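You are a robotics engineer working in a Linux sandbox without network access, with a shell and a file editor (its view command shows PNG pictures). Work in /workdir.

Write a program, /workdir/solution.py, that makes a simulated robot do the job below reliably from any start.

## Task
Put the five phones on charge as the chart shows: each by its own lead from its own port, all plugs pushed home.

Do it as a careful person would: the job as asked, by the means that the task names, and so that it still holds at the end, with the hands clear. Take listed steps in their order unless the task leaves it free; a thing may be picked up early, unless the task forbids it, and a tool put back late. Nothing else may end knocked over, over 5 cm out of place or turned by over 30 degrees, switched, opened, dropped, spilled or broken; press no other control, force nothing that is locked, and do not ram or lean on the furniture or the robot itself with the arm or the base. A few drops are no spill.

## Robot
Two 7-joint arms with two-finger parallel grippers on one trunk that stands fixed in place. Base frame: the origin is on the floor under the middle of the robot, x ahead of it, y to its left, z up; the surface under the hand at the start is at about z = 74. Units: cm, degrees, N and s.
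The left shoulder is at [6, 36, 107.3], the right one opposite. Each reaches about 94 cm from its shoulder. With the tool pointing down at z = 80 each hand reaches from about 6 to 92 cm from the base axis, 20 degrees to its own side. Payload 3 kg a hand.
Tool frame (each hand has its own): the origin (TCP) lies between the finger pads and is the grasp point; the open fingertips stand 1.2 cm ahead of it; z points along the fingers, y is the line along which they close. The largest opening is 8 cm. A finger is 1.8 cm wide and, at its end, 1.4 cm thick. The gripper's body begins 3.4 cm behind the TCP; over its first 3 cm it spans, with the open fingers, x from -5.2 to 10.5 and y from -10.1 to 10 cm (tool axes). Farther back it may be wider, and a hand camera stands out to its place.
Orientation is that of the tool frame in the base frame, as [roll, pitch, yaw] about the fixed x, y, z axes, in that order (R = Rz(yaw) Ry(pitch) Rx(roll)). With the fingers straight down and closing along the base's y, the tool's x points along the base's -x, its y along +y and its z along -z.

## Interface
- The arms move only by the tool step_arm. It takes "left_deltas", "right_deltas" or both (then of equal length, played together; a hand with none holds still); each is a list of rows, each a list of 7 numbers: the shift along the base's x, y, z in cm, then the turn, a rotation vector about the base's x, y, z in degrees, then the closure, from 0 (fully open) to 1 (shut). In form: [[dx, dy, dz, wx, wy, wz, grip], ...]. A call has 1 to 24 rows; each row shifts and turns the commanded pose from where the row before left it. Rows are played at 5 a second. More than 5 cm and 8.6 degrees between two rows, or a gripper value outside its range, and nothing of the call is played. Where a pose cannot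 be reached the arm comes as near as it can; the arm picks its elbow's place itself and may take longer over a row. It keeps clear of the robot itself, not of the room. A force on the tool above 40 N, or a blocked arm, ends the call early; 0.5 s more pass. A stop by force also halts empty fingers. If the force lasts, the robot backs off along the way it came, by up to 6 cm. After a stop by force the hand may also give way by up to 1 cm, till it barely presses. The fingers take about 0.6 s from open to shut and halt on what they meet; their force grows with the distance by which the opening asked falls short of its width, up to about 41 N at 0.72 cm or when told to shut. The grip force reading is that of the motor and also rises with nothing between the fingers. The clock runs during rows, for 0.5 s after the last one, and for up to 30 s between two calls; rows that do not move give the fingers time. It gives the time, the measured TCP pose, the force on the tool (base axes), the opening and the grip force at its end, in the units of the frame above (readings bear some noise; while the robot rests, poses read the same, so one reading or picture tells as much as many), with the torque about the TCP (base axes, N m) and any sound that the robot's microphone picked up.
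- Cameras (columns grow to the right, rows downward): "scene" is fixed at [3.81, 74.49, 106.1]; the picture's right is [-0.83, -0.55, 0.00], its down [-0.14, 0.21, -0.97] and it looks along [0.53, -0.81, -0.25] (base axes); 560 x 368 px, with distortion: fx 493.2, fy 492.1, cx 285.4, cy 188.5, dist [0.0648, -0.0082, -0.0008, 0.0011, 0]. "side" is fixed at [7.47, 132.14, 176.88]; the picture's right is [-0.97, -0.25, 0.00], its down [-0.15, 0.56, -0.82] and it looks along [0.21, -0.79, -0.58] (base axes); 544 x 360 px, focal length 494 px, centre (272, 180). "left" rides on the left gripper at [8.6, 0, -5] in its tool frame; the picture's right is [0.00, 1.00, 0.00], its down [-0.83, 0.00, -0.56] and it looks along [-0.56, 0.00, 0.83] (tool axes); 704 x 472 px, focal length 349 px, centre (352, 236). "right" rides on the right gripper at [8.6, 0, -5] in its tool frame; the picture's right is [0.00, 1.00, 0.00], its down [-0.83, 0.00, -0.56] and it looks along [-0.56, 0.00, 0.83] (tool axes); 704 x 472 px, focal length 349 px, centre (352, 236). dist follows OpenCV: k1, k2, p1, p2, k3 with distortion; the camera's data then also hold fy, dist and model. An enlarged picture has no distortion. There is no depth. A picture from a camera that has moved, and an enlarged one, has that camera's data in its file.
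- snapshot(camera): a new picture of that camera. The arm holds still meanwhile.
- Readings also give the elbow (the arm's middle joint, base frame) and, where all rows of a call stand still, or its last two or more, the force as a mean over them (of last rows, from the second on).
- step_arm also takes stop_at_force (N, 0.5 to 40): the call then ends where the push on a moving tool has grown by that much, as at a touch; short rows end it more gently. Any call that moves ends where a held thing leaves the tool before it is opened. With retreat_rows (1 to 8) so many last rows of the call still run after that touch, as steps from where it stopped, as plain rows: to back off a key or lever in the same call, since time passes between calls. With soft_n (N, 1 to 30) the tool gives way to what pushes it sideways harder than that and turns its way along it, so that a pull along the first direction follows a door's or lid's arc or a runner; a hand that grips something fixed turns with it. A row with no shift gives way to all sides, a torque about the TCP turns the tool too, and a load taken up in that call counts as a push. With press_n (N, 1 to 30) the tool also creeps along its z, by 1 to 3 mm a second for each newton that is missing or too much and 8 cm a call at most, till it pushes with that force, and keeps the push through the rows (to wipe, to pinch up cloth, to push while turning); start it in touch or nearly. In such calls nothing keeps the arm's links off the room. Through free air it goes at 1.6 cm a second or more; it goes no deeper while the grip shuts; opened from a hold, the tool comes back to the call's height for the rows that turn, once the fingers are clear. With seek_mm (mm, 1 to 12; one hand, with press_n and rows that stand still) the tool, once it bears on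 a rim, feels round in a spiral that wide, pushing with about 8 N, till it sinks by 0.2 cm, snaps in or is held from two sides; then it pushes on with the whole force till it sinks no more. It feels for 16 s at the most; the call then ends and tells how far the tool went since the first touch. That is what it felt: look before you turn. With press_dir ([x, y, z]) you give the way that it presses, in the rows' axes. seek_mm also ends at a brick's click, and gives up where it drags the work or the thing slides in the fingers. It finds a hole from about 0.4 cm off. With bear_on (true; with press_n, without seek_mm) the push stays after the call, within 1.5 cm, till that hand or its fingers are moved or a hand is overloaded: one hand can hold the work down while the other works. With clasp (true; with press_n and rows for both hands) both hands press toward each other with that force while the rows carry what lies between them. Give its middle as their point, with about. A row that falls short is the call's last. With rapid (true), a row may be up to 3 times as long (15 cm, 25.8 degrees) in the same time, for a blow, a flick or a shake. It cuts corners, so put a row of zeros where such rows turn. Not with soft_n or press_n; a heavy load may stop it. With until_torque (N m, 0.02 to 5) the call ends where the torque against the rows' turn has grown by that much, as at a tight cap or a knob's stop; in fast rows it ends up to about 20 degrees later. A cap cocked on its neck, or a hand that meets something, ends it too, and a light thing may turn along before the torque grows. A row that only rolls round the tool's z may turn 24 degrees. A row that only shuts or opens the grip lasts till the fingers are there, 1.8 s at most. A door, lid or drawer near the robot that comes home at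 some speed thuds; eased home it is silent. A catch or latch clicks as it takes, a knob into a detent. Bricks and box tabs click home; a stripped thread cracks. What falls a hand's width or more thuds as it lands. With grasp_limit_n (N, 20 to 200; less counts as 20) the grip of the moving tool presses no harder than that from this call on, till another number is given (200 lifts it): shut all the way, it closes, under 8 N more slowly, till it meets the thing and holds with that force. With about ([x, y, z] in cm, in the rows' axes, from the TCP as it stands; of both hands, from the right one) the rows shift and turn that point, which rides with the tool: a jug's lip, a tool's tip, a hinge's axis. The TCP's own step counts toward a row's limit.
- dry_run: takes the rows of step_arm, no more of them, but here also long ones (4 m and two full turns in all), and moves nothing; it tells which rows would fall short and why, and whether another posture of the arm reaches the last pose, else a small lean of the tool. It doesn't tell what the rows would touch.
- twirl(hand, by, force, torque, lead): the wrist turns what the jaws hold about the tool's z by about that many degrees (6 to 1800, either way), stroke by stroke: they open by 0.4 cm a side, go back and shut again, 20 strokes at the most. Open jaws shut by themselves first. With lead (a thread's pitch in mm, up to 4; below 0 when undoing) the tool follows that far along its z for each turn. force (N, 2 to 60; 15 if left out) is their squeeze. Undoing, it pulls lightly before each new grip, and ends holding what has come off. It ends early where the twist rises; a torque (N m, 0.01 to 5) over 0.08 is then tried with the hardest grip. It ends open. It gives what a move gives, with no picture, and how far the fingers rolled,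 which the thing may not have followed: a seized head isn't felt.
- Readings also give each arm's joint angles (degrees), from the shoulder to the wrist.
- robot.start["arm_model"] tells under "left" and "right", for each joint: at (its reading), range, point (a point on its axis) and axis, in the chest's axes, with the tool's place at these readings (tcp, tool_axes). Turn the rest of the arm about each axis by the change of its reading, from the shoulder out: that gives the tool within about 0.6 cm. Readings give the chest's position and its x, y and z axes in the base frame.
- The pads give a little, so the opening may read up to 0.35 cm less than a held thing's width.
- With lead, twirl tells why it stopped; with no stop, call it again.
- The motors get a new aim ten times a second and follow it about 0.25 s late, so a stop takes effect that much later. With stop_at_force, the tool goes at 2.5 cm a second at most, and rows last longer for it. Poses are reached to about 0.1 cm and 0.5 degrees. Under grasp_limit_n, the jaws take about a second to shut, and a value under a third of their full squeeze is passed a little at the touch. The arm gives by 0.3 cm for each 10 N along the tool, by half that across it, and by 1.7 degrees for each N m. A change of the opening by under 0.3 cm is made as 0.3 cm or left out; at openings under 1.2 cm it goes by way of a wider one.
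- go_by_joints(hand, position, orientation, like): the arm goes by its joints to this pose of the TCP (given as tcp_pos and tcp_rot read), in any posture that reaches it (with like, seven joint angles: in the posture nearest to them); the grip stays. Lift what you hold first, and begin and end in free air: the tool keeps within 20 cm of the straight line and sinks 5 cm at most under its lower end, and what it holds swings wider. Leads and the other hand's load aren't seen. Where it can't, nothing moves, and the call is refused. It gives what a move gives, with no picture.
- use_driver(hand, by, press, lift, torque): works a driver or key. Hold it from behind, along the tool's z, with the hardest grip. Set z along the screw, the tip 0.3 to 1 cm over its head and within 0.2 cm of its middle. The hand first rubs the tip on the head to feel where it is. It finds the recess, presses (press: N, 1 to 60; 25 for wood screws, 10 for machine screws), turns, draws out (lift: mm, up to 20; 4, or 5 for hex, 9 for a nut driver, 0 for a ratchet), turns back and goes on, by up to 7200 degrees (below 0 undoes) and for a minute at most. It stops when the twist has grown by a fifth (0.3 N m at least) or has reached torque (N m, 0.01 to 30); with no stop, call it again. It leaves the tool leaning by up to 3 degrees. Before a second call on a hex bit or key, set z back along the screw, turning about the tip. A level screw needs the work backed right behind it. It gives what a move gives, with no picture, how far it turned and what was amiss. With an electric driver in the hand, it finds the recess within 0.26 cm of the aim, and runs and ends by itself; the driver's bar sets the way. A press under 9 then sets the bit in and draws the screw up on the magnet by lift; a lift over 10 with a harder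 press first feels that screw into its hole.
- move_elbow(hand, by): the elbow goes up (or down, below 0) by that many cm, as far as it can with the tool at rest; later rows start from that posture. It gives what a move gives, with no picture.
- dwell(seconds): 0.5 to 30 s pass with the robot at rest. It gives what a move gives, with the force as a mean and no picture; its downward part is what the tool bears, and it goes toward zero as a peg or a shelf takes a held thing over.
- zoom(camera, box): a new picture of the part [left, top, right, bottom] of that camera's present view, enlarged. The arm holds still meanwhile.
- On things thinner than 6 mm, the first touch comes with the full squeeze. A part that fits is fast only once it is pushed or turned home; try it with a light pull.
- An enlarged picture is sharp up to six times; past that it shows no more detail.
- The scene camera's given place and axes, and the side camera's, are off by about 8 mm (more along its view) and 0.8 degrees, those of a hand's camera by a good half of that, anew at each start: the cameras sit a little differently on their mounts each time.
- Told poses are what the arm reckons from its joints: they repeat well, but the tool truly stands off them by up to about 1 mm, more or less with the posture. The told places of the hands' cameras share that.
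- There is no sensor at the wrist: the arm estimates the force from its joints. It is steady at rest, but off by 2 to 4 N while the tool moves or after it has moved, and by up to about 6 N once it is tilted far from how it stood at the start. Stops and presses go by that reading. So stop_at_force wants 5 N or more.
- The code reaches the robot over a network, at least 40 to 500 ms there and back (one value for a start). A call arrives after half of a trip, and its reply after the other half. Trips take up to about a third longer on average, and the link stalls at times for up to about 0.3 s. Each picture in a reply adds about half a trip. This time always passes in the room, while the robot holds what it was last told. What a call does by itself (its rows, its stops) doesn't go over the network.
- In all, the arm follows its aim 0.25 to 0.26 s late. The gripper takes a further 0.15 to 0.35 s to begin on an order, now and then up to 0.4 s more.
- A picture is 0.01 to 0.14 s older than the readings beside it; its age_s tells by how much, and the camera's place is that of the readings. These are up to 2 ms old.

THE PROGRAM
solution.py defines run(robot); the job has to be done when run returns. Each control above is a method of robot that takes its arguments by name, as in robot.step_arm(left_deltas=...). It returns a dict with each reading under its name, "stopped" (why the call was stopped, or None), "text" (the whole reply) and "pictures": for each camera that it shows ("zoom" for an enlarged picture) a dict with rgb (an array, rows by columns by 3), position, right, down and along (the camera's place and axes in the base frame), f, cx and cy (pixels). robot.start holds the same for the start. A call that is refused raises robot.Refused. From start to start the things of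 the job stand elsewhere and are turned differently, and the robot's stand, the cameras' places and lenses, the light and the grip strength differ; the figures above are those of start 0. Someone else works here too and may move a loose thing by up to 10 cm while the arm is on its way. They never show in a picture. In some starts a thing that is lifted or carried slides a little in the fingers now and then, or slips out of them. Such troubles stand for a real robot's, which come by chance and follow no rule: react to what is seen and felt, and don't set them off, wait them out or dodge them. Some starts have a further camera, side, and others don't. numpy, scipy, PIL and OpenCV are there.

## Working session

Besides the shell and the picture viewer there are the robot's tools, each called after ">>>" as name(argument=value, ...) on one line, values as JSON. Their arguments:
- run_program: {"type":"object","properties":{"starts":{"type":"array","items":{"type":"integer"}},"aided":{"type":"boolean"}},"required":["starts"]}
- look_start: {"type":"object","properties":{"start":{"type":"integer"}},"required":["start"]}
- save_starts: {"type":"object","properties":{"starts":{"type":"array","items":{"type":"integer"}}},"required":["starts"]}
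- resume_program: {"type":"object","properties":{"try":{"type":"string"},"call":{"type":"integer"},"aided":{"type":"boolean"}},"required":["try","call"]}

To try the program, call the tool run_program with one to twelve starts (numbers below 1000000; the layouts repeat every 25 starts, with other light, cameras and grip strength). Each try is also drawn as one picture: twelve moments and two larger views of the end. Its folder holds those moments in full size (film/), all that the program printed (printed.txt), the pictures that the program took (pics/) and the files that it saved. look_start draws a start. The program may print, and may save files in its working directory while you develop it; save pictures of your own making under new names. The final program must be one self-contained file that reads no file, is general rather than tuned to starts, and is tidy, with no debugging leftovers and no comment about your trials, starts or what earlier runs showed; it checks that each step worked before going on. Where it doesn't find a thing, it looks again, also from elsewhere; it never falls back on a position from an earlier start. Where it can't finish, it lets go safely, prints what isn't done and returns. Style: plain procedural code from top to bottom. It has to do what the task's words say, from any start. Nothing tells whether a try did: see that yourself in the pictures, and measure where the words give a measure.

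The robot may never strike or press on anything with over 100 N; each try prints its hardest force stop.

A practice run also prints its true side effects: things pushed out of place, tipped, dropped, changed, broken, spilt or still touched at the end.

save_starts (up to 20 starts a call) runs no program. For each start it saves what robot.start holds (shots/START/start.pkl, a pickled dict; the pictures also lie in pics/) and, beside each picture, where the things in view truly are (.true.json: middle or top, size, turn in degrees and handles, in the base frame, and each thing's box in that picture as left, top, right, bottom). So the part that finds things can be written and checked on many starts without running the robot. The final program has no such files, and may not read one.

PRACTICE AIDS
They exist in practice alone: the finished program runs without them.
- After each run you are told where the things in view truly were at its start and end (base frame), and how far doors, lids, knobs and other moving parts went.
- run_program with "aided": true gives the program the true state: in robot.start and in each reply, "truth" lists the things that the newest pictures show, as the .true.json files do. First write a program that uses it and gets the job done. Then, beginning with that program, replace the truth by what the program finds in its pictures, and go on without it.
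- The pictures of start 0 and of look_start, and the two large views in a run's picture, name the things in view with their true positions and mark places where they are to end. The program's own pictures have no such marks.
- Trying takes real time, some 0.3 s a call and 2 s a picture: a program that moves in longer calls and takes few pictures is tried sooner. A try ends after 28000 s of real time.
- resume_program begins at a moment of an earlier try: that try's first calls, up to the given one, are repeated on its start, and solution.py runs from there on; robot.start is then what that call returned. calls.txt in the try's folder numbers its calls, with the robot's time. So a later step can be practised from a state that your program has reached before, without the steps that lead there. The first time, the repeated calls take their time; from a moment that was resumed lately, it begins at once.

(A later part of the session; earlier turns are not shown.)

```bash
cd /workdir && sed -n 420,880p solution.py
```

```text
        if np.sort(shares[rows, chosen])[1] < 0.04:
            return None
        columns.append([names[k] for k in chosen])
    return list(zip(*columns))


# ---------------------------------------------------------------- leads on the table

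def fixture_boxes(job):
    """The phones, their racks and the charger, as (lowest corner, highest corner)."""
    boxes = []
    for x, y, _ in job.phones.values():
        boxes.append(([x, y - 3.5, SOCKET_Z - 0.7], [x + 15, y + 3.5, PHONE_TOP]))
        boxes.append(([x + 1.4, y - 4.6, TABLE], [x + 15, y + 4.6, PHONE_TOP]))
    low, high = job.ports.min(0), job.ports.max(0)
    boxes.append(([low[0], low[1] - 2.6, TABLE], [high[0] + 12, high[1] + 2.6, CHARGER_TOP]))
    boxes.append(([low[0] + 1, low[1] - 6, TABLE], [high[0] + 12, high[1] + 6, TABLE + 0.6]))
    return np.array(boxes)


def seated_box(job, end, tail):
    """The room that a plug takes up in its socket, with so many cm behind its body."""
    size = PLUGS[end[1]]
    half = np.array([0.0, size["width"], size["height"]]) / 2
    return np.array([job.sockets[end] - half - [BODY + tail, 0, 0], job.sockets[end] + half])


def hidden_by(pic, boxes):
    """Mask of the pixels that show the hand's own fingers or one of the boxes."""
    hidden = np.zeros(pic["rgb"].shape[:2], np.uint8)
    fingertip = project(pic, pic["pose"][:3] + hand_turn(*pic["pose"][3:]).apply([0.95, 0, TIP]))
    hidden[max(int(fingertip[1] - 0.05 * pic["f"]), 0):] = 1
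    for low, high in boxes:
        corners = np.array(np.meshgrid(*zip(low - 0.25, high + 0.25))).reshape(3, -1).T
        corners = np.clip(project(pic, corners), -1e4, 1e4).astype(np.int32)
        cv2.fillConvexPoly(hidden, cv2.convexHull(corners), 1)
    return hidden


def lead_shares(tone):
    shares = {lead: hue_share(tone, wanted) for lead, wanted in LEAD_TONES.items() if lead != "white"}
    tint = np.hypot(tone[..., 1] - LEAD_TONES["white"][1], tone[..., 2] - LEAD_TONES["white"][2])
    shares["white"] = np.nan_to_num(ramp(tone[..., 0], 0.04, 0.24) * ramp(tint, 0.24, 0.16))
    return shares


def table_edge(pic, front):
    """x of the table's near edge, from a picture taken above it."""
    xs = front + np.arange(-36.0, -15.0, 0.1)
    strip = sample(pic["rgb"], project(pic, grid_points(xs, pic["position"][1] + np.arange(-16.0, 16.0, 0.2), TABLE)))
    tone = median_filter(np.median(np.nan_to_num(tones(strip, pic["table"])), axis=1), (31, 1)) * [0.4, 1, 1]
    jump = np.linalg.norm(tone[6:] - tone[:-6], axis=1)
    steps = np.nonzero(jump > max(0.1, 0.4 * jump.max()))[0]
    return float(xs[steps.max()] + 0.1 if len(steps) else xs[0])


def top_view(job, pics, low, high, step, height=0.6):
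    """Map of a part of the table: for each lead, how much of its colour each cell shows."""
    xs, ys = np.arange(low[0], high[0], step), np.arange(low[1], high[1], step)
    points = grid_points(xs, ys, TABLE + height)
    boxes = list(fixture_boxes(job)) + [seated_box(job, end, 0.3) for end in job.seated]
    tone = np.full(points.shape, np.nan, np.float32)
    nearest = np.full(points.shape[:2], np.inf)
    for pic in pics:
        pixels = project(pic, points)
        seen = (sample(hidden_by(pic, boxes), pixels) < 0.01) & (points[..., 0] > job.edge + 0.3)
        if seen.sum() < 100:
            continue
        rgb = sample(cv2.GaussianBlur(pic["rgb"].astype(np.float32), (0, 0), pic["f"] / 700), pixels)
        closest = distance_transform_edt(~seen, return_distances=False, return_indices=True)
        coarse = cv2.resize(rgb[tuple(closest)], None, fx=step / 0.3, fy=step / 0.3, interpolation=cv2.INTER_AREA)
        table = cv2.medianBlur(np.pad(coarse, ((11, 11), (11, 11), (0, 0)), "reflect").astype(np.uint8), 23)
        table = cv2.resize(cv2.blur(table.astype(np.float32), (3, 3))[11:-11, 11:-11], seen.shape[::-1])
        aside = np.where(seen, np.abs(points[..., 1] - pic["position"][1]), np.inf)
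        tone[aside < nearest] = tones(rgb, table + 0.5)[aside < nearest]
        nearest = np.minimum(nearest, aside)
    return SimpleNamespace(points=points, step=step, shares=lead_shares(tone), seen=np.isfinite(nearest))


def read_map(view, layer, points):
    cells = (np.asarray(points)[..., :2] - view.points[0, 0, :2]) / view.step
    return np.nan_to_num(sample(layer, cells[..., ::-1]))


def laid_out(place, yaw, along, across):
    """Grid of points about place, with rows along the heading yaw and columns across it."""
    return place + np.asarray(along)[:, None, None] * heading(yaw) + np.asarray(across)[:, None] * heading(yaw + 90)


def plug_template(width, step):
    """Weights for a plug seen from above: its body and tail count for it, a cable past its nose against."""
    fine = step / 4
    along, across = np.meshgrid(np.arange(-3.2, 3.2, fine) + fine / 2, np.arange(-1.0, 1.0, fine) + fine / 2,
                                indexing="ij")
    half = np.select([along > 2.2, along > BODY / 2, along > -BODY / 2, along > -2.1], [0.22, 0, width / 2, 0.28], 0.15)
    weights = ((np.abs(across) < half) * np.where(along > 2.2, -1, 1)).astype(np.float32)
    return cv2.resize(weights, None, fx=0.25, fy=0.25, interpolation=cv2.INTER_AREA) * step ** 2


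def fit_plug(view, lead, near):
    """The plug outline that best matches the lead's colour about a point."""
    own = view.shares[lead]
    covered = np.max([share for name, share in view.shares.items() if name != lead], axis=0)
    value = np.where(view.seen, 2 * own - 1 + 0.8 * (1 - own) * ramp(covered, 0.4, 0.8), 0.0)
    along, across = np.arange(-4.4, 4.4, view.step), np.arange(-1.8, 1.8, view.step)
    best = SimpleNamespace(score=-np.inf, yaw=0.0)
    for turns, widths in ((np.arange(0, 360, 10), (0.85, 1.3, 1.6)), (np.arange(-8, 9), np.arange(0.8, 1.81, 0.1))):
        templates = [plug_template(width, view.step) for width in widths]
        for yaw in best.yaw + turns:
            points = laid_out(near, yaw, along, across)
            patch = read_map(view, value, points)
            for width, template in zip(widths, templates):
                _, score, _, (j, i) = cv2.minMaxLoc(cv2.matchTemplate(patch, template, cv2.TM_CCORR))
                if score > best.score:
                    place = (points[i, j] + points[i + template.shape[0] - 1, j + template.shape[1] - 1]) / 2
                    best = SimpleNamespace(lead=lead, score=score, place=place, yaw=wrap(yaw), width=width)
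    return best


def find_plugs(view):
    """The loose plugs in a map, the clearest first."""
    plugs = []
    for lead, share in view.shares.items():
        thick = cv2.GaussianBlur(share.astype(np.float32), (0, 0), 0.45 / view.step)
        own = []
        for _ in range(5):
            peak = view.points[np.unravel_index(thick.argmax(), thick.shape)]
            if thick.max() < 0.48:
                break
            plug = fit_plug(view, lead, peak)
            thick[np.linalg.norm(view.points - peak, axis=2) < 2.0] = 0
            if plug.score > PLUG_SCORE and all(np.linalg.norm(plug.place - other.place) > 2.0 for other in own):
                own.append(plug)
        plugs += own
    return sorted(plugs, key=lambda plug: -plug.score)


# ---------------------------------------------------------------- a plug in the fingers

def ring(x, width, height, corner, count):
    """Points evenly round a rounded rectangle across a plug's axis, and the outline's direction at each."""
    angle = np.radians(np.arange(0.5, 361.0))
    outline = np.stack([np.sign(wave) * (side / 2 - corner) + corner * wave
                        for wave, side in ((np.cos(angle), width), (np.sin(angle), height))])
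    length = np.r_[0, np.cumsum(np.linalg.norm(np.diff(outline), axis=0))]
    marks = np.linspace(0, length[-1], count, endpoint=False)
    points, further = (np.stack([np.full(count, x)] + [np.interp(marks + on, length, part) for part in outline], 1)
                       for on in (0, 0.01))
    return points, (further - points) / 0.01


def plug_edges(kind, roll):
    """The edges of a plug that show from behind and above, as (weight, points, directions) about its middle."""
    width, height, rear = PLUGS[kind]["width"], PLUGS[kind]["height"], -BODY / 2
    parts = ((1.5, ring(rear + BEVEL, width, height, CORNER, 48), (-0.3, 2)),
             (1.0, ring(rear + BEVEL, width, height, CORNER, 48), (-2, -0.3)),
             (1.0, ring(rear, width - 2 * BEVEL, height - 2 * BEVEL, CORNER - BEVEL, 48), (-2, 0.1)),
             (1.5, ring(-rear - BEVEL, width, height, CORNER, 48), (-2, -0.5)),
             (0.7, ring(rear - SLEEVE, 2 * SLEEVE_RADIUS, 2 * SLEEVE_RADIUS, SLEEVE_RADIUS, 20), (-2, 0.1)))
    edges = []
    for weight, outline, (least, most) in parts:
        points, directions = (turned(roll=roll).apply(part) for part in outline)
        shown = (least < directions[:, 1]) & (directions[:, 1] < most)
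        shown &= (directions[:, 1] < 0.1) | (np.abs(points[:, 1]) > 0.4)
        edges.append((weight, points[shown], directions[shown]))
    return edges


def edge_strength(pic, tensor, points, directions, middles):
    """How strong the picture's edges are along the given ones, for each of the plug's supposed middles."""
    along = project(pic, middles.mean(0) + points + 0.01 * directions) - project(pic, middles.mean(0) + points)
    u, v = (along / np.linalg.norm(along, axis=1)[:, None]).T
    seen = np.nan_to_num(sample(tensor, project(pic, middles[:, None] + points)))
    return np.maximum(seen[..., 0] * v * v - 2 * seen[..., 1] * u * v + seen[..., 2] * u * u, 0) ** 0.25


def fit_held_plug(first, pic, kind, guess=(GRIP_BACK, 0, -0.75), rolls=range(-45, 46, 15)):
    """Pose of a held plug relative to the hand, from the edges that two of its pictures have in common. Its distance
    from the camera shows only weakly, so places as far off as guess are preferred."""
    back, place = turned(*pic["pose"][3:]).inv(), pic["pose"][:3]
    pic = dict(pic, position=back.apply(pic["position"] - place), **{axis: back.apply(pic[axis]) for axis in AXES})
    (down, right), (down_too, right_too) = (
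        np.gradient(cv2.GaussianBlur(np.log(one["rgb"] + np.float32(12)), (0, 0), 1.0), axis=(0, 1))
        for one in (first, pic))
    sharp = np.stack([right * right_too, (right * down_too + down * right_too) / 2, down * down_too], -1).sum(2)
    across = np.maximum((cv2.blur(down, (41, 1)) * cv2.blur(down_too, (41, 1))).sum(2), 0) ** 0.25
    best = pose_at(guess)
    ray = (best[:3] - pic["position"]) / np.linalg.norm(best[:3] - pic["position"])
    axes = np.array([ray, np.cross(ray, heading(90)), heading(90)])
    stages = ((2.0, (0.3, 0.04, 0.07), (4, 22, 1), np.arange(-22, 23, 2), rolls),
              (0.8, (0.1, 0.02, 0.03), (4, 5, 3), np.arange(-3, 4), (-5, 0, 5)),
              (0.3, (0.04, 0.01, 0.01), (4, 3, 3), np.arange(-1, 1.1, 0.5), (0,)))
    for blur, steps, counts, pitches, turns in stages:
        tensor, most = cv2.GaussianBlur(sharp, (0, 0), blur), -np.inf
        shifts = np.meshgrid(*(step * np.arange(-count, count + 1) for step, count in zip(steps, counts)))
        middles, pitches = best[:3] + np.reshape(shifts, (3, -1)).T @ axes, best[4] + pitches
        for roll in best[5] + np.array(turns):
            edges = plug_edges(kind, roll)
            back_line = np.outer(np.arange(-0.8, 0.95, 0.05), heading(0)) + UP * PLUGS[kind]["height"] / 2
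            for pitch in pitches:
                turn = turned(0, pitch)
                score = sum(weight * edge_strength(pic, tensor, turn.apply(points), turn.apply(ways), middles).mean(1)
                            for weight, points, ways in edges)
                score -= np.nan_to_num(sample(across, project(pic, middles[:, None] + turn.apply(back_line)))).max(1)
                score *= 1 - 0.4 * ((middles - guess) @ ray) ** 2
                if score.max() > most:
                    most, best = score.max(), pose_at(middles[score.argmax()], 0, pitch, roll)
    return best


# ---------------------------------------------------------------- getting to know the bench

def overview_poses(job):
    """Poses from which the two hand cameras see the table in front of the phones between them."""
    return {hand: camera_over([job.front - 15, job.middle + 22 * SIDE[hand], TABLE + 36], -25.0) for hand in HANDS}


def park(job, hand):
    """Takes a hand up and aside, so that the other one has the whole table."""
    swing(job, hand, pose_at([50.0, SIDE[hand] * max(32.0, SIDE[hand] * job.middle + 30), TABLE + 52]))


def look_from(job, poses):
    """Takes the hands to their poses, the lower one first; gives their pictures from there."""
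    for hand in sorted(poses, key=lambda hand: hand_pose(job, hand)[2]):
        swing(job, hand, poses[hand])
    return [picture(job, hand) for hand in poses]


def note_phones(job, found):
    job.phones.update(found)
    places = np.array(list(job.phones.values()))
    job.front = float(np.median(places[:, 0]))
    job.middle = float(places[:, 1].min() + places[:, 1].max()) / 2


def first_look(job):
    """Finds the phones roughly, from wherever the bench stands; True if all were seen."""
    for x, y, pitch in ((50, 0, 0), (50, 0, -14), (54, 8, 0), (54, -8, 0), (50, 8, -14), (50, -8, -14)):
        poses = {hand: pose_at([x, y + 21 * SIDE[hand] - 2, TABLE + 31], 0, pitch) for hand in HANDS}
        pics = look_from(job, poses)
        for hand, pic in zip(HANDS, pics):
            job.table[hand] = pic["table"] = table_colour(pic, 44, 50)
        found = find_phones(pics)
        if found:
            note_phones(job, found)
        if len(job.phones) == len(PHONE_TONES):
            return True
    return False


def calibrate_cameras(job):
    for shift in (0, -3, 2):
        for hand in [hand for hand in HANDS if not job.mount[hand].any()]:
            swing(job, hand, camera_over([job.front - 20 + shift, job.middle + (22 + shift) * SIDE[hand], TABLE + 28]))
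            error = mount_error(*pad_pictures(job, hand))
            if error is not None:
                job.mount[hand] = error


def sight(pic, place, kind, search):
    """A socket's place made exact from a picture of its face; None if its hole isn't clear."""
    for _ in range(2):
        point, clarity = sight_socket(pic, place, kind, search)
        place = at_height(pic, point, SOCKET_Z)
    return place if clarity > 1.4 else None


def survey_phones(job):
    """Finds the phones' sockets from above and then from the front; True if all were seen."""
    pics = look_from(job, overview_poses(job))
    for hand, pic in zip(HANDS, pics):
        job.table[hand] = pic["table"] = table_colour(pic, job.front - 24, job.front - 6)
    job.edge = max(table_edge(pic, job.front) for pic in pics)
    job.resting = find_phones(pics)
    note_phones(job, job.resting)
    wanted = set(job.phones)
    for back, aside in ((5, 0), (7, 3), (7, -3)):
        groups = {hand: [name for name in wanted if (job.phones[name][1] - job.middle) * SIDE[hand] > 0]
                  for hand in HANDS}
        poses = {hand: pose_at([job.front - back, np.mean([job.phones[name][1] for name in names]) + aside,
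                                TABLE + 11], 0, 20) for hand, names in groups.items() if names}
        for hand, pic in zip(poses, look_from(job, poses)):
            for name in groups[hand]:
                place = sight(pic, job.phones[name], "oval", 0.7)
                if place is not None:
                    note_phones(job, {name: place})
                    wanted.remove(name)
        if not wanted:
            break
    return not wanted


def survey_charger(job):
    """Finds the ports in the widest gap between the phones, and reads the chart behind them."""
    ys = np.sort([place[1] for place in job.phones.values()])
    gap = np.argmax(np.diff(ys))
    middle = (ys[gap] + ys[gap + 1]) / 2
    hand, other = HANDS if middle > 0 else HANDS[::-1]
    move(job, other, raised(hand_pose(job, other), TABLE + 20))
    park(job, other)
    for back, aside in ((5, 0), (7, 2), (4, -2)):
        pic, = look_from(job, {hand: pose_at([job.front - back, middle + aside, TABLE + 12], 0, 20)})
        rough = find_ports(pic, job.front, middle)
        if rough is not None:
            exact = [sight(pic, place, "flat", 0.4) for place in rough]
            misses = [place - guess for place, guess in zip(exact, rough) if place is not None]
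            job.ports = rough + (np.median(misses, axis=0) if len(misses) > 2 else 0)
            break
    for back, z, pitch in ((10, 32, 33), (0, 36, 18), (6, 34, 30), (14, 33, 36), (8, 29, 38)):
        pic, = look_from(job, {hand: camera_over([job.front - back, middle, TABLE + z], pitch)})
        job.chart = read_chart(pic)
        if job.chart:
            break
    return job.ports is not None and job.chart is not None


def survey(job):
    """Finds every socket, and which end of which lead belongs in it; gives what wasn't found, if anything."""
    if not first_look(job):
        return "the five phones"
    calibrate_cameras(job)
    survey_phones(job)
    if not survey_charger(job):
        return "the charger's ports or the chart"
    for port, (lead, phone) in zip(job.ports, job.chart):
        job.sockets[lead, "flat"], job.sockets[lead, "oval"] = port, job.phones[phone]
    return None


def overview(job):
    """Checks the phones and the seated plugs; gives a map of the table before them, with the loose plugs on it."""
    pics = look_from(job, overview_poses(job))
    shifts = {name: place - job.resting[name] for name, place in find_phones(pics).items() if name in job.resting}
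    drawn_out = {name: -x for name, (x, y, _) in shifts.items() if -13 < x < -0.55 and abs(y) < 1.0}
    for end in job.snapped:
        shares = [share for share in (seated_share(job, pic, end) for pic in pics) if share is not None]
        if shares and max(shares) < 0.3:
            job.seated.discard(end)
        elif shares and max(shares) > 0.6:
            job.seated.add(end)
    view = top_view(job, pics, [job.edge, job.middle - 54], [job.front + 3, job.middle + 54], 0.1)
    view.plugs, view.drawn_out = find_plugs(view), drawn_out
    return view


def seated_share(job, pic, end):
    """How much of the lead's colour a picture shows where its plug's body belongs; None if that is out of view."""
    body = laid_out(job.sockets[end] + [-1.4, 0, 0.3], 0, np.linspace(-0.6, 0.6, 7), np.linspace(-0.3, 0.3, 5))
    table = laid_out(job.sockets[end] * [1, 1, 0] + [-3, 0, TABLE], 0, np.linspace(-3, 0, 15), np.linspace(-5, 5, 40))
    body, table = (sample(pic["rgb"], project(pic, points)).reshape(-1, 3) for points in (body, table))
    if np.isnan(table).any() or np.isnan(body).any():
        return None
    return np.mean(lead_shares(tones(body, np.median(table, axis=0)))[end[0]] > 0.4)


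# ---------------------------------------------------------------- planning a hold

def hand_outline(opening):
    """Points on the fingers and on the underside of the gripper's body and camera, in the tool frame."""
    fingers = [(x, sign * y, TIP - back) for back, thick in FINGER for x in (-0.95, 0, 0.95) for sign in (-1, 1)
               for y in opening / 2 + np.linspace(0, thick, 3)]
    body = [(x, y, -3.4) for x in np.linspace(-5.2, 3.5, 7) for y in np.linspace(-10.1, 10.1, 13)]
    camera = [(x, y, -3.7) for x in (5, 7, 9, 10.5) for y in (-3, 0, 3)]
    return np.array(fingers + body + camera)


def clearance(job, pose, opening):
    """Least distance of the hand from the fixtures and the seated plugs as it comes to pose along its fingers."""
    boxes = np.array(list(fixture_boxes(job)) + [seated_box(job, end, 3.0) for end in job.seated])
    turn = hand_turn(*pose[3:])
    points = np.concatenate([turn.apply(hand_outline(opening) - [0, 0, back]) for back in range(6)]) + pose[:3]
    boxes = boxes[(boxes[:, 0] < points.max(0) + 1).all(1) & (boxes[:, 1] > points.min(0) - 1).all(1)]
    outside = np.maximum(np.maximum(boxes[:, None, 0] - points, points - boxes[:, None, 1]), 0)
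    return np.linalg.norm(outside, axis=2).min(initial=1.0)


def within_reach(job, hand, pose, spare=0.0):
    """Whether a hand can work at pose with its fingers down, and keep off the room's walls."""
    offset = from_shoulder(hand, pose)
    return (NEAREST + spare < np.linalg.norm(offset) < FARTHEST - spare and abs(pose[1] - job.middle) < 50
            and -160 < SIDE[hand] * (pose[3] - bearing(offset)) < 140)


def covered(view, leads, points):
    """Which of the given points one of the leads covers."""
    return np.any([read_map(view, view.shares[lead], points) > 0.55 for lead in leads], axis=0)


def foreign(view, lead, points):
    """Share of the given points that leads other than this one cover; with no lead, that any lead covers."""
    return np.mean(covered(view, set(LEAD_TONES) - {lead}, points))


def touches_plugs(plugs, pose, opening):
    """Whether fingers that come down at pose and shut would meet one of the plugs."""
    for plug in plugs:
        offset = laid_out(plug.place, plug.yaw, np.linspace(-1.8, 2.0, 9), [-plug.width / 2, plug.width / 2]) - pose[:3]
        along, across = np.abs(offset @ heading(pose[3])), np.abs(offset @ heading(pose[3] + 90))
        if ((along < 1.05) & (across < opening / 2 + 1.55)).any():
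            return True
    return False


def plug_hold(job, view, plug, hand):
    """Hand pose and opening with which to take a plug by its sides, or None if something is in the way."""
    if foreign(view, plug.lead, laid_out(plug.place, plug.yaw, np.linspace(-1.1, 1.1, 23), [-0.15, 0, 0.15])) > 0.08:
        return None
    others = [other for other in view.plugs if np.linalg.norm(other.place - plug.place) > 0.8]
    for yaw in (plug.yaw, wrap(plug.yaw + 180)):
        for spare, roll in ((1.0, 0), (0.6, 0), (0.6, 5), (0.6, -5)):
            pose, opening = pose_at(plug.place - GRIP_BACK * heading(plug.yaw), yaw, 0, roll), plug.width + spare
            pose[2] = TABLE + TIP + 0.1 + (opening / 2 + FINGER[0][1]) * np.sin(np.radians(abs(roll)))
            if (within_reach(job, hand, pose) and clearance(job, pose, opening) > 0.2
                    and not touches_plugs(others, pose, opening)):
                return SimpleNamespace(pose=pose, opening=opening, forward=yaw == plug.yaw)
    return None


def cable_spots(view, lead):
    """Points along the bare, fairly straight stretches of a lead, each with the cable's heading there."""
    own = view.points[view.shares[lead] > 0.5]
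    spots, free = [], np.ones(len(own), bool)
    for plug in view.plugs:
        free &= np.linalg.norm(own - plug.place, axis=1) > 3.0
    while free.any():
        distance = np.linalg.norm(own - own[free.argmax()], axis=1)
        free &= distance > 0.7
        near = own[distance < 1.3]
        if len(near) * view.step ** 2 > 0.4:
            spread, axes = np.linalg.eigh(np.cov(near[:, :2].T))
            if spread[0] < 0.2 ** 2 and spread[1] > 0.55 ** 2:
                spots.append((near.mean(0), bearing(axes[:, 1])))
    return spots


def by_own_socket(job, lead, place):
    """Whether place lies where a lead comes down from one of its sockets, so that a pull there would reach it."""
    offsets = [place - job.sockets[end] for end in job.seated if end[0] == lead]
    return any(x > -12 and abs(y) < 5 for x, y, _ in offsets)


def off_charger(job, points):
    """How far points lie to the left of the charger's middle."""
    return np.asarray(points)[..., 1] - job.ports[:, 1].mean()


def hook_way(job, place, near):
    """Points through which a cable is hooked from place: out toward the robot, along itself to its plug at near, and
    so far out there that the gripper's body will clear the charger."""
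    along = np.sign(near[1] - place[1]) * max(abs(near[1] - place[1]) - 4.5, 0)
    last = min(place[0] - 5, job.front - (14 if abs(off_charger(job, near)) < 14.5 else 9))
    return place + np.array([[0, 0, 0], [-4.5, 0, 0], [-4.5, 0.8 * along, 0], [last - place[0], along, 0]])


def bare_table(view, place, yaw, sign):
    """How far to one side of a cable a fingertip finds the first bare table, or None."""
    across = np.arange(0.0, 4.5, 0.1)
    taken = covered(view, LEAD_TONES, laid_out(place, yaw, np.linspace(-1.05, 1.05, 11), sign * across)).sum(0)
    return next((across[k] for k in range(7, 28) if taken[k - 2:k + 16].sum() < 3), None)
```

```bash
cd /workdir && sed -n 880,1320p solution.py
```

```text
def cable_options(job, view, lead, place, yaw, near):
    """The ways to get at a cable at one place, as (cost, way, pose, opening): pinched, or hooked from behind."""
    options, taut = [], [name for name, kind in job.seated if name != lead and kind == "oval"]
    left, right = (bare_table(view, place, yaw, sign) for sign in (1, -1))
    if left and right:
        between = laid_out(place, yaw, np.linspace(-1.05, 1.05, 11), np.arange(-right, left, 0.1))
        cost = 2 * (left + right - PINCH_OPENING) + 14 * (foreign(view, lead, between) > 0.02)
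        cost += 25 * covered(view, taut, between).any()
        middle = raised(pose_at(place + (left - right) / 2 * heading(yaw + 90)), TABLE + TIP)
        options = [(cost + abs(turn) / 60, "pinch", pose_at(middle[:3], turn), left + right)
                   for turn in (yaw, wrap(yaw + 180))]
    if place[0] > job.front - 10.5 and abs(heading(yaw)[1]) > 0.7:
        way = hook_way(job, place, near)
        swept = np.linspace(way[:-1], way[1:], 60)
        caught = covered(view, {name for name, _ in job.seated} - {lead}, swept).any()
        for beyond in (1.3, 0.9, 0.65, 0.5, 0.35):
            heel = np.array([place[0] + beyond, place[1], TABLE])
            crowd = 100 * foreign(view, None, laid_out(heel, 0, np.linspace(-0.3, 0.9, 9), np.linspace(-1.5, 1.5, 21)))
            for pitch in HOOK_PITCHES:
                pose = pose_at(heel - hand_turn(0, pitch).apply([0.9, 0, TIP]), 0, pitch)
                options.append((crowd + 15 * caught - 2 * beyond + pitch - 17, "hook", pose, 0.0))
    return options


def cable_hold(job, view, lead, near, hands=HANDS):
    """The best way for one of the hands to get at a lead's cable close to the point near; or None. Where there is no
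    room to spare, one at which the fingers may brush a phone will do, as they come down by feel."""
    options, tethered = [], any(end[0] == lead for end in job.seated)
    for place, yaw in cable_spots(view, lead):
        distance = np.linalg.norm(place - near)
        if not (tethered and (distance > 20 or by_own_socket(job, lead, place))):
            tried = sum(ramp(np.linalg.norm(place - spot), 4.5, 1.0) for spot in job.missed)
            detour = distance + tethered * max(distance - 9, 0) + 4 * tried + job.chance.uniform(0, 1)
            options += [(detour + cost, place, *rest)
                        for cost, *rest in cable_options(job, view, lead, place, yaw, near)]
    options.sort(key=lambda option: option[0])
    for give in (0.0, 0.15, 0.3):
        for _, place, way, pose, opening in options:
            able = [hand for hand in hands_for(pose) if hand in hands and within_reach(job, hand, pose)]
            if (able and clearance(job, pose - [give, 0, 0, 0, 0, 0], opening) > 0.15
                    and not touches_plugs(view.plugs, pose, opening)):
                return SimpleNamespace(hand=able[0], place=place, way=way, pose=pose, opening=opening)
    return None


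def hands_for(*poses):
    """The hands, the one on whose side the poses lie first."""
    return HANDS if sum(pose[1] for pose in poses) > 0 else HANDS[::-1]


def rank(job, end):
    """Order of work, which keeps seated leads off loose plugs and from being wound round one another."""
    phone = off_charger(job, job.sockets[end[0], "oval"])
    if end[1] == "oval":
        return (2 if phone > 0 else 3) + abs(phone) / 200
    return (1 if phone > 0 else 0) - np.sign(phone) * off_charger(job, job.sockets[end]) / 100


def too_close(job, plug):
    """Whether a plug lies so close to the phones or the charger that a hand will hardly get at it."""
    pose = raised(pose_at(plug.place - GRIP_BACK * heading(plug.yaw), plug.yaw), TABLE + TIP + 0.1)
    return clearance(job, pose, plug.width + 0.6) < 0.4


def cover_risk(job, end, points):
    """How likely a plug at points is to be in the way of the cable that will run from this end's phone."""
    socket = off_charger(job, job.sockets[end])
    aside = off_charger(job, points) * np.sign(socket)
    wake = (points[..., 0] > job.front - 13) & (aside > abs(socket) - 8) & (aside < abs(socket) + 4.5)
    return np.where(wake, 1.0, 0.3 * ((aside > -5) & (aside < abs(socket) + 1)))


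def place_cost(job, end, near, points):
    """What speaks against places for a plug that lies at near, apart from the leads that are there now."""
    ahead, aside = points[..., 0] - job.front, off_charger(job, points)
    cost = 9.0 * ((ahead > -9) | ((ahead > -12) & (np.abs(aside) < 22)) | (points[..., 0] < job.edge + 5))
    if end[1] == "flat" and (end[0], "oval") in job.seated:
        return cost + 0.2 * np.linalg.norm(points - near, axis=-1)
    side = np.sign(off_charger(job, near if end[1] == "flat" else job.sockets[end]))
    cost += 0.5 * np.clip(13 - side * aside, 0, 12)
    earlier = [other for other in job.sockets if other != end and other[1] == end[1] == "oval"
               and (other in job.seated or rank(job, other) < rank(job, end))]
    if earlier:
        cost += 3 * np.max([cover_risk(job, other, points) for other in earlier], axis=0)
    if (end[0], "flat") in job.seated:
        hub = np.array([job.front - 15, job.ports[:, 1].mean(), TABLE])
        length = max(np.linalg.norm(place - hub) for place in (near, job.sockets[end])) + 2
        return cost + 9 * (np.linalg.norm(points - hub, axis=-1) > length)
    return cost + 0.25 * np.maximum(side * (aside - off_charger(job, near)), 0)


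def clear_place(job, view, end, near, hand, lead_by=np.zeros(3)):
    """A free patch of table for a plug, close to near; hand gets there, or lead_by away from there, and it can be
    taken from there to its socket."""
    taken = np.max([share for name, share in view.shares.items() if name != end[0]], axis=0) > 0.55
    points = view.points[::5, ::5]
    room = distance_transform_edt(~taken)[::5, ::5] * view.step
    distance = np.linalg.norm(points[..., :2] - near[:2], axis=2)
    crossed = distance * read_map(view, taken, np.linspace(near[:3], points, 50)[8:]).mean(0)
    cost = 0.1 * distance + 0.5 * crossed - np.interp(room, (0, 3, 6), (0, 3, 3.7)) + place_cost(job, end, near, points)
    cost += job.chance.uniform(0, 0.4, room.shape)
    for plug in view.plugs:
        cost += 2 * (plug.lead != end[0]) * ramp(np.linalg.norm(points - plug.place, axis=2), 9, 4)
    takers = [one for one in HANDS if within_reach(job, one, pose_at(job.sockets[end]))]
    places = points.reshape(-1, 3)[np.argsort(cost.ravel())]
    return next((place for place in places if within_reach(job, hand, pose_at(place + lead_by))
                 and any(within_reach(job, one, pose_at(place), 3.0) for one in takers)), places[0])


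# ---------------------------------------------------------------- handling

def approach(job, hand, pose, opening):
    """Parks the other hand and brings this one from above to pose; True if it got there."""
    park(job, HANDS[hand == "left"])
    job.closure[hand] = 1.0 - opening / FULL_OPENING
    return swing(job, hand, raised(pose, TABLE + 17)) and move(job, hand, pose, pace=3.0)


def close_look(job, hand, pose, opening, height):
    """A fine map of the table about pose, at that height, from a hand that then stands above it; or None."""
    look = raised(pose_at(pose[:3] + 4.0 * heading(pose[3]), pose[3]), TABLE + 8.6)
    look[0] = min(look[0], job.front + 2)
    if not approach(job, hand, kept_in_reach(hand, look), opening):
        return None
    close = top_view(job, [picture(job, hand)], pose[:2] - 8, pose[:2] + 8, 0.05, height)
    close.plugs = find_plugs(close)
    return close


def lower(job, hand, pose):
    """Brings the fingers down along their length to pose, or to what they touch before; gives the height left."""
    inward = np.r_[hand_turn(*pose[3:]).apply([0, 0, 1]), 0, 0, 0]
    if not move(job, hand, pose - 5.5 * inward):
        return np.inf
    if clearance(job, pose, FULL_OPENING * (1 - job.closure[hand])) > 0.8:
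        move(job, hand, pose - 2.0 * inward, pace=2.0)
    move(job, hand, pose - 0.9 * inward, pace=0.5, stop_at_force=9)
    move(job, hand, pose, pace=0.2, stop_at_force=6)
    return hand_pose(job, hand)[2] - pose[2]


def withdraw(job, hand):
    """Takes the hand up along its fingers, clear of everything on the table."""
    for pace in (3.0, 1.0, 1.0):
        pose = hand_pose(job, hand)
        inward = np.r_[hand_turn(*pose[3:]).apply([0, 0, 1]), 0, 0, 0]
        clear = pose - max(TABLE + 8 - pose[2], 0) * inward
        move(job, hand, clear, pose_at([clear[0], clear[1], TABLE + 16], clear[3]), pace=pace)
        if hand_pose(job, hand)[2] > TABLE + 11:
            return
        shift(job, hand, [-0.5, 0, 0], 0.25, stop_at_force=10)


def let_go(job, hand, back=0.0):
    """Opens the fingers a little and takes the hand away, at first by so many cm toward the robot."""
    set_opening(job, hand, max(job.reading[hand + "_gripper_width"] + 0.6, 1.4))
    if back:
        shift(job, hand, [-back, 0, 0], 0.5)
    withdraw(job, hand)


def held_kind(job, hand, slack):
    """Which kind of plug the fingers hold squarely by its sides, if any."""
    width = job.reading[hand + "_gripper_width"]
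    return next((kind for kind, size in PLUGS.items() if abs(width - size["held"]) < slack), None)


def holds_plug(job, hand):
    return job.reading[hand + "_gripper_width"] > 0.55


def grip_plug(job, hand, hold):
    """Shuts the fingers on a plug, higher up if a cable or the table spoils the hold."""
    for _ in range(2):
        if set_opening(job, hand, 0.0) < 1.0 or held_kind(job, hand, 0.035):
            return
        set_opening(job, hand, hold.opening)
        move(job, hand, raised(hold.pose, TABLE + TIP + CABLE + 0.04))
    set_opening(job, hand, 0.0)


def carry(job, hand, goal):
    """Carries what the hand holds over the other leads to above goal; True if it still holds it."""
    width, start = job.reading[hand + "_gripper_width"], raised(hand_pose(job, hand), CARRY_Z)
    goal = raised(goal, CARRY_Z)
    way = [start] + [np.r_[min(pose[0], job.front - 6), pose[1:4], 0, 0] for pose in (start, goal)] + [goal]
    return move(job, hand, *way, pace=2.5) and abs(job.reading[hand + "_gripper_width"] - width) < 0.2


def lay_down(job, hand, place, yaw):
    """Puts the held plug on the table."""
    goal = pose_at([place[0], place[1], TABLE + TIP + 0.1], yaw)
    if carry(job, hand, goal) and move(job, hand, raised(goal, goal[2] + 2.5), pace=2.0):
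        move(job, hand, goal, pace=0.3, stop_at_force=7)
    let_go(job, hand)


def draw_pinched(job, view, end, near, hand, start):
    """Slides a pinched cable a little along itself, then lifts it over to free table."""
    lead_by = (start[:3] - near) * [1, 1, 0]
    length = np.linalg.norm(lead_by)
    away = 4.0 * lead_by / length
    place = clear_place(job, view, end, near + away, hand, lead_by)
    trailing = 0.5 * max(length - 4, 0) * heading(bearing(place - near))
    drawn = raised(start + np.r_[min(away[0], 0), away[1], 0, 0, 0, 0], start[2] + 0.7)
    goal = raised(pose_at(place + lead_by + trailing, start[3]), start[2] + 0.7)
    for pose in (drawn, goal):
        pose[0] = np.clip(pose[0], job.edge + 3, max(job.front - 6, start[0]))
    way = [drawn, raised(0.7 * drawn + 0.3 * goal, start[2] + 2.5), raised(goal, start[2] + 2.5), goal]
    way = [pose for pose in kept_in_reach(hand, way) if clearance(job, pose, PINCH_OPENING) > 0.15]
    for socket in (job.sockets[other] for other in job.seated if other[0] == end[0]):
        slack = max(np.linalg.norm(start[:3] - socket) + 1, 42 - 1.3 * length)
        way = [pose for pose in way if np.linalg.norm(pose[:3] - socket) < slack]
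    move(job, hand, raised(start, drawn[2]), *way, pace=0.5, stop_at_force=9)


def drag_cable(job, view, end, near):
    """Draws a lead, by its cable, toward free table, so that the plug at near can be taken."""
    rough = cable_hold(job, view, end[0], near)
    if rough is None:
        return None
    hand = rough.hand
    close = close_look(job, hand, rough.pose, rough.opening, CABLE / 2)
    if close is None:
        return withdraw(job, hand)
    close.plugs += view.plugs
    hold = cable_hold(job, close, end[0], near, [hand])
    job.missed.append((hold or rough).place)
    if hold is None:
        return withdraw(job, hand)
    job.closure[hand] = 1.0 - hold.opening / FULL_OPENING
    if lower(job, hand, hold.pose - [0, 0, 0.15, 0, 0, 0]) < (0.8 if hold.way == "hook" else 0.45):
        start = raised(hold.pose, hand_pose(job, hand)[2] + 0.06)
        if hold.way == "hook":
            way = [start + np.r_[point - hold.place, 0, 0, 0] for point in hook_way(job, hold.place, near)]
            move(job, hand, *kept_in_reach(hand, way), pace=0.5, stop_at_force=15)
        elif move(job, hand, start) and set_opening(job, hand, LIGHT_PINCH) < 1.0:
            draw_pinched(job, view, end, near, hand, start)
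    if hold.way == "pinch":
        set_opening(job, hand, hold.opening)
    return withdraw(job, hand)


def push_phone_back(job, name, drawn_out):
    """Slides a phone that its lead has drawn out back into its rack, with a finger on each side of its socket."""
    home = pose_at(job.phones[name] + [-0.9, 0, -0.7])
    behind = home - [drawn_out + 1.2, 0, 0, 0, 0, 0]
    hand = max(hands_for(home), key=lambda hand: within_reach(job, hand, home))
    job.pushed_back += 1
    if approach(job, hand, raised(behind, TABLE + 9), 2.6) and move(job, hand, behind, pace=0.5, stop_at_force=8):
        move(job, hand, home + [0.8, 0, 0, 0, 0, 0], pace=0.2, stop_at_force=15)
        shift(job, hand, [-0.8, 0, 0], 0.5)
    withdraw(job, hand)


def roll_flat(job, hand, end, hold):
    """Rolls a plug that stands on edge over under one fingertip, the way it leans, till the fingers drop round its
    sides; then grips it."""
    width, middle = PLUGS[end[1]]["width"], raised(hold.pose * [1, 1, 1, 1, 0, 0], TABLE + TIP)
    side = np.r_[heading(middle[3] + 90), 0, 0, 0]
    if min(clearance(job, middle + sign * 1.6 * side, width) for sign in (-1, 1)) < 0.15:
        return
    set_opening(job, hand, width + 0.6)
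    pic = picture(job, hand, HELD_BOX)
    side *= np.sign(fit_held_plug(pic, pic, end[1], rolls=(-60, -40, 40, 60))[5]) * (1 if job.tries[end] % 3 else -1)
    over = raised(middle, middle[2] + width + 0.7)
    move(job, hand, over, over - (width / 2 + 0.55) * side)
    set_opening(job, hand, width - 0.05)
    shift(job, hand, -1.4 * UP, 0.15, stop_at_force=5)
    for _ in range(4):
        if hand_pose(job, hand)[2] > middle[2] + 0.3:
            shift(job, hand, 0.7 * side[:3], 0.1, press_n=10)
    shift(job, hand, 0.12 * UP, 0.5)
    set_opening(job, hand, 0.0)


def square_up(job, hand, kind, roll):
    """Levels a plug that its cable has twisted: holds it lightly and rolls it against the table."""
    pose = hand_pose(job, hand)
    set_opening(job, hand, PLUGS[kind]["width"] + 0.6)
    move(job, hand, raised(pose, TABLE + TIP + 0.36))
    set_opening(job, hand, PLUGS[kind]["width"] - 0.18)
    aside = 0.35 * np.sign(roll) * heading(pose[3] + 90)
    move(job, hand, raised(pose + np.r_[aside, 0, 0, 0], TABLE + TIP - 0.25), pace=0.1, stop_at_force=18)
    shift(job, hand, 0.25 * UP, 0.5)
    set_opening(job, hand, 0.0)


def measure_hold(job, hand, most_roll=12):
    """Pose in the fingers of a plug gripped on the table, and the camera's error in it; None if it lies askew."""
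    kind = held_kind(job, hand, 0.08)
    if kind is None:
        return None
    pic = picture(job, hand, HELD_BOX)
    held = fit_held_plug(pic, pic, kind)
    if abs(held[5]) > most_roll and clearance(job, pic["pose"], PLUGS[kind]["width"] + 0.6) > 0.3:
        square_up(job, hand, kind, held[5])
        pic = picture(job, hand, HELD_BOX)
        held = fit_held_plug(pic, pic, kind)
    pose = pic["pose"]
    drop = TABLE + PLUGS[kind]["height"] / 2 - pose[2] - held[2]
    if abs(held[4]) < 2.1 and abs(drop) < 0.3:
        job.drops[hand].append(drop)
        error = drop * SIGHT_LINE
    else:
        error = np.median(job.drops[hand] or [0.0]) * SIGHT_LINE
    level = abs(held[4]) < 14 and abs(held[5]) < 22 and abs(held[1]) < 0.17 and abs(drop) < 0.7
    return (held + error, error) if level else None


def pick_up(job, hand, end, hold):
    """Grips a plug so that it can be plugged in; gives what measure_hold makes of the hold."""
    grip_plug(job, hand, hold)
    measured = measure_hold(job, hand)
    if measured is not None and not 0.0 < measured[0][0] < 0.7:
        better = hold.pose + np.r_[(measured[0][0] - 0.3) * heading(hold.pose[3]), 0, 0, 0]
        if clearance(job, better, hold.opening) > 0.15:
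            set_opening(job, hand, hold.opening)
            hold.pose = better
            move(job, hand, raised(better, hand_pose(job, hand)[2]), pace=0.5)
            grip_plug(job, hand, hold)
            measured = measure_hold(job, hand)
    if measured is None and holds_plug(job, hand):
        roll_flat(job, hand, end, hold)
        measured = measure_hold(job, hand, 22)
    return measured


def push(job, hand, depth, force):
    """Pushes the held plug straight ahead until it meets that force; True if it snapped home."""
    shift(job, hand, [depth, 0, 0], 0.1, stop_at_force=force)
    return "snap" in str(job.reading.get("heard"))


def aim(job, hand, end, ready, known, error):
    """Looks at the held plug and its socket; gives the hand's pose with the plug's nose at the hole, or None."""
    pics = [picture(job, hand, HELD_BOX) for pose in (ready + [-0.6, 0, 0.5, 0, 0, 0], ready)
            if move(job, hand, pose, pace=1.5)]
    if len(pics) < 2:
        return None
    first, pic = pics
    held = fit_held_plug(first, pic, end[1], (known - error)[:3]) + error
    slid = held - known
    if abs(slid[:3] @ [0.55, 0, 0.83]) < 0.05 and np.linalg.norm(slid[:3]) < 0.25 and abs(slid[4]) < 1.6:
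        held[[0, 2, 4]] = known[[0, 2, 4]]
    if not (-0.3 < held[0] < 1.0 and -1.55 < held[2] < 0 and abs(held[4]) < 20 and abs(held[5]) < 27):
        return None
    point, clarity = sight_socket(pic, job.sockets[end] + 0.2 * UP, end[1], 0.35)
    hole = np.array(job.sockets[end])
    if clarity > 2.0:
        hole[1] = point[1]
    middle = hole - (BODY / 2 + PLUGS[end[1]]["nose"]) * heading(0)
    for share in (0.8, 0.6, 0.4):
        level = (0, -held[4], -share * held[5] * (abs(held[5]) > 7))
        touch = pose_at(middle - turned(*level).apply(held[:3]), *level)
        if clearance(job, touch, PLUGS[end[1]]["held"]) > 0:
            break
    return touch + hand_pose(job, hand) - pic["pose"]


def plug_in(job, hand, end, held, error):
    """Takes the held plug to its socket and pushes it home; True if it snapped in. Each miss shifts the next aim."""
    nose = PLUGS[end[1]]["nose"]
    ready = pose_at(job.sockets[end] - [held[0] + BODY / 2 + nose + 1.3, 0, held[2]])
    if not carry(job, hand, ready - [0.8, 0, 0, 0, 0, 0]):
        return False
    for probe in PROBES if job.tries[end] % 3 else PROBES[1:]:
        touch = aim(job, hand, end, ready, held, error)
        if touch is None or not held_kind(job, hand, 0.1):
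            return False
        if not move(job, hand, touch + [-0.45, *probe, 0, 0, 0], pace=1.0):
            return False
        if push(job, hand, 2.3, 20) or (hand_pose(job, hand)[0] - touch[0] > 0.17 and push(job, hand, 1.5, 30)):
            job.snapped.add(end)
            job.seated.add(end)
            return True
        beyond = hand_pose(job, hand)[0] - touch[0]
        shift(job, hand, [-0.6 - beyond, 0, 0], 0.5)
        if beyond > 0.45:
            return False
    job.tries[end] += 2
    return False


def take_turn(job, view, end, plug, hand, seat):
    """Looks closely at a plug and picks it up; plugs it in if seat, else lays it where it is easy to take."""
    lead, hold = end[0], plug_hold(job, view, plug, hand)
    close = close_look(job, hand, hold.pose, hold.opening, 0.6)
    seen = [one for one in (close.plugs if close else [])
            if one.lead == lead and np.linalg.norm(one.place - plug.place) < 2]
    hold = plug_hold(job, close, seen[0], hand) if seen else None
    if hold is not None:
        job.closure[hand] = 1.0 - hold.opening / FULL_OPENING
    if hold is None or lower(job, hand, hold.pose) > 0.45:
        job.hemmed_in = end if seen or job.tries[end] % 2 == 0 else None
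        return withdraw(job, hand)
    if seat and hold.forward and within_reach(job, hand, pose_at(job.sockets[end])):
        measured = pick_up(job, hand, end, hold)
        end = (lead, held_kind(job, hand, 0.08) if measured else end[1])
        if measured and end not in job.seated and plug_in(job, hand, end, *measured):
            return let_go(job, hand, 0.4)
    else:
        grip_plug(job, hand, hold)
    if not holds_plug(job, hand):
        return let_go(job, hand)
    place = clear_place(job, view, end, hold.pose[:3], hand)
    outward = np.clip(bearing(place - [job.edge, job.middle, 0]), -80, 80)
    return lay_down(job, hand, place, outward if hold.forward else np.sign(hold.pose[3] or 1) * 100)


# ---------------------------------------------------------------- checking the seats

def seat_gap(pic, socket, kind):
    """How far a plug's body stands off its socket's face, in a picture taken along that face. The face is found by
    the edges beside the plug: its own, and in a phone that of the screen, a border's width behind it."""
    step, half = 0.01, PLUGS[kind]["width"] / 2
    along, across = np.arange(-4.4, 1.0, step), np.arange(-half - 1.3, half + 1.3, step)
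    top = np.nan_to_num(sample(pic["rgb"], project(pic, laid_out(socket + 0.4 * UP, 0, along, across))))
    top = cv2.GaussianBlur(np.log(top + 12), (0, 0), 1.5)
    body, beside = top[:, np.abs(across) < half + 0.4], top[:, np.abs(across) > half + 0.5].mean(1)
    edges = np.linalg.norm(np.gradient(beside, axis=0), axis=1)
    edges += 2 * np.interp(along + PLUGS[kind]["border"], along, edges)
    face = np.argmax(edges * (np.abs(along + 0.2) < 0.65))
    inside = face - int(0.8 * BODY / step)
    plug = np.median(top[inside:inside + 60, np.abs(across) < 0.4], axis=(0, 1))
    alike = np.linalg.norm(body - plug, axis=2) < np.linalg.norm(body - np.median(beside[:inside], axis=0), axis=2)
    runs = np.cumprod(alike[inside::-1], axis=0).sum(0) * step
    shoulder = np.percentile(runs[runs > 0.2], 42) if (runs > 0.2).any() else np.inf
    return float((face - inside) * step + shoulder - BODY)


def look_at_seats(job):
    """Notes for each seated plug how far it stands out."""
    for end in sorted(job.seated, key=lambda end: job.sockets[end][1]):
        socket = job.sockets[end]
        hand = hands_for(socket)[0]
        pose = pose_at(socket + [0, -3.6 * SIDE[hand], 14.4], -90 * SIDE[hand])
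        seen = approach(job, hand, pose, FULL_OPENING)
        job.gaps[end] = seat_gap(picture(job, hand, SEAT_BOX), socket, end[1]) if seen else np.inf
```

```bash
cd /workdir && python3 - <<'EOF'
import re
p='src/a_head.py'; s=open(p).read()
assert 'SNUG = 0.07\n' in s
s=s.replace('SNUG = 0.07\n','SNUG, PROUD = 0.06, 0.14\n'); open(p,'w').write(s)
p='src/g_run.py'; s=open(p).read()
assert '> 2 * SNUG' in s
s=s.replace('> 2 * SNUG','> PROUD'); open(p,'w').write(s)
EOF
python3 build.py final && awk 'length>120' solution.py | wc -l && python3 -m pyflakes solution.py 2>&1 | head; grep -n "SNUG\|PROUD" solution.py; cp solution.py solution_final_v041.py; rm -rf src_v041; cp -r src src_v041; md5sum solution.py
```

```text
1475 lines
0
python3.13: No module named pyflakes
45:SNUG, PROUD = 0.06, 0.14
1456:            proud = [end for end in sorted(job.seated) if job.gaps[end] > SNUG and job.pressed[end] < PRESSES]
1473:        if (lead, kind) not in job.seated or job.gaps[lead, kind] > PROUD:
23d44e077db255af784f5c24348c42ab  solution.py
```

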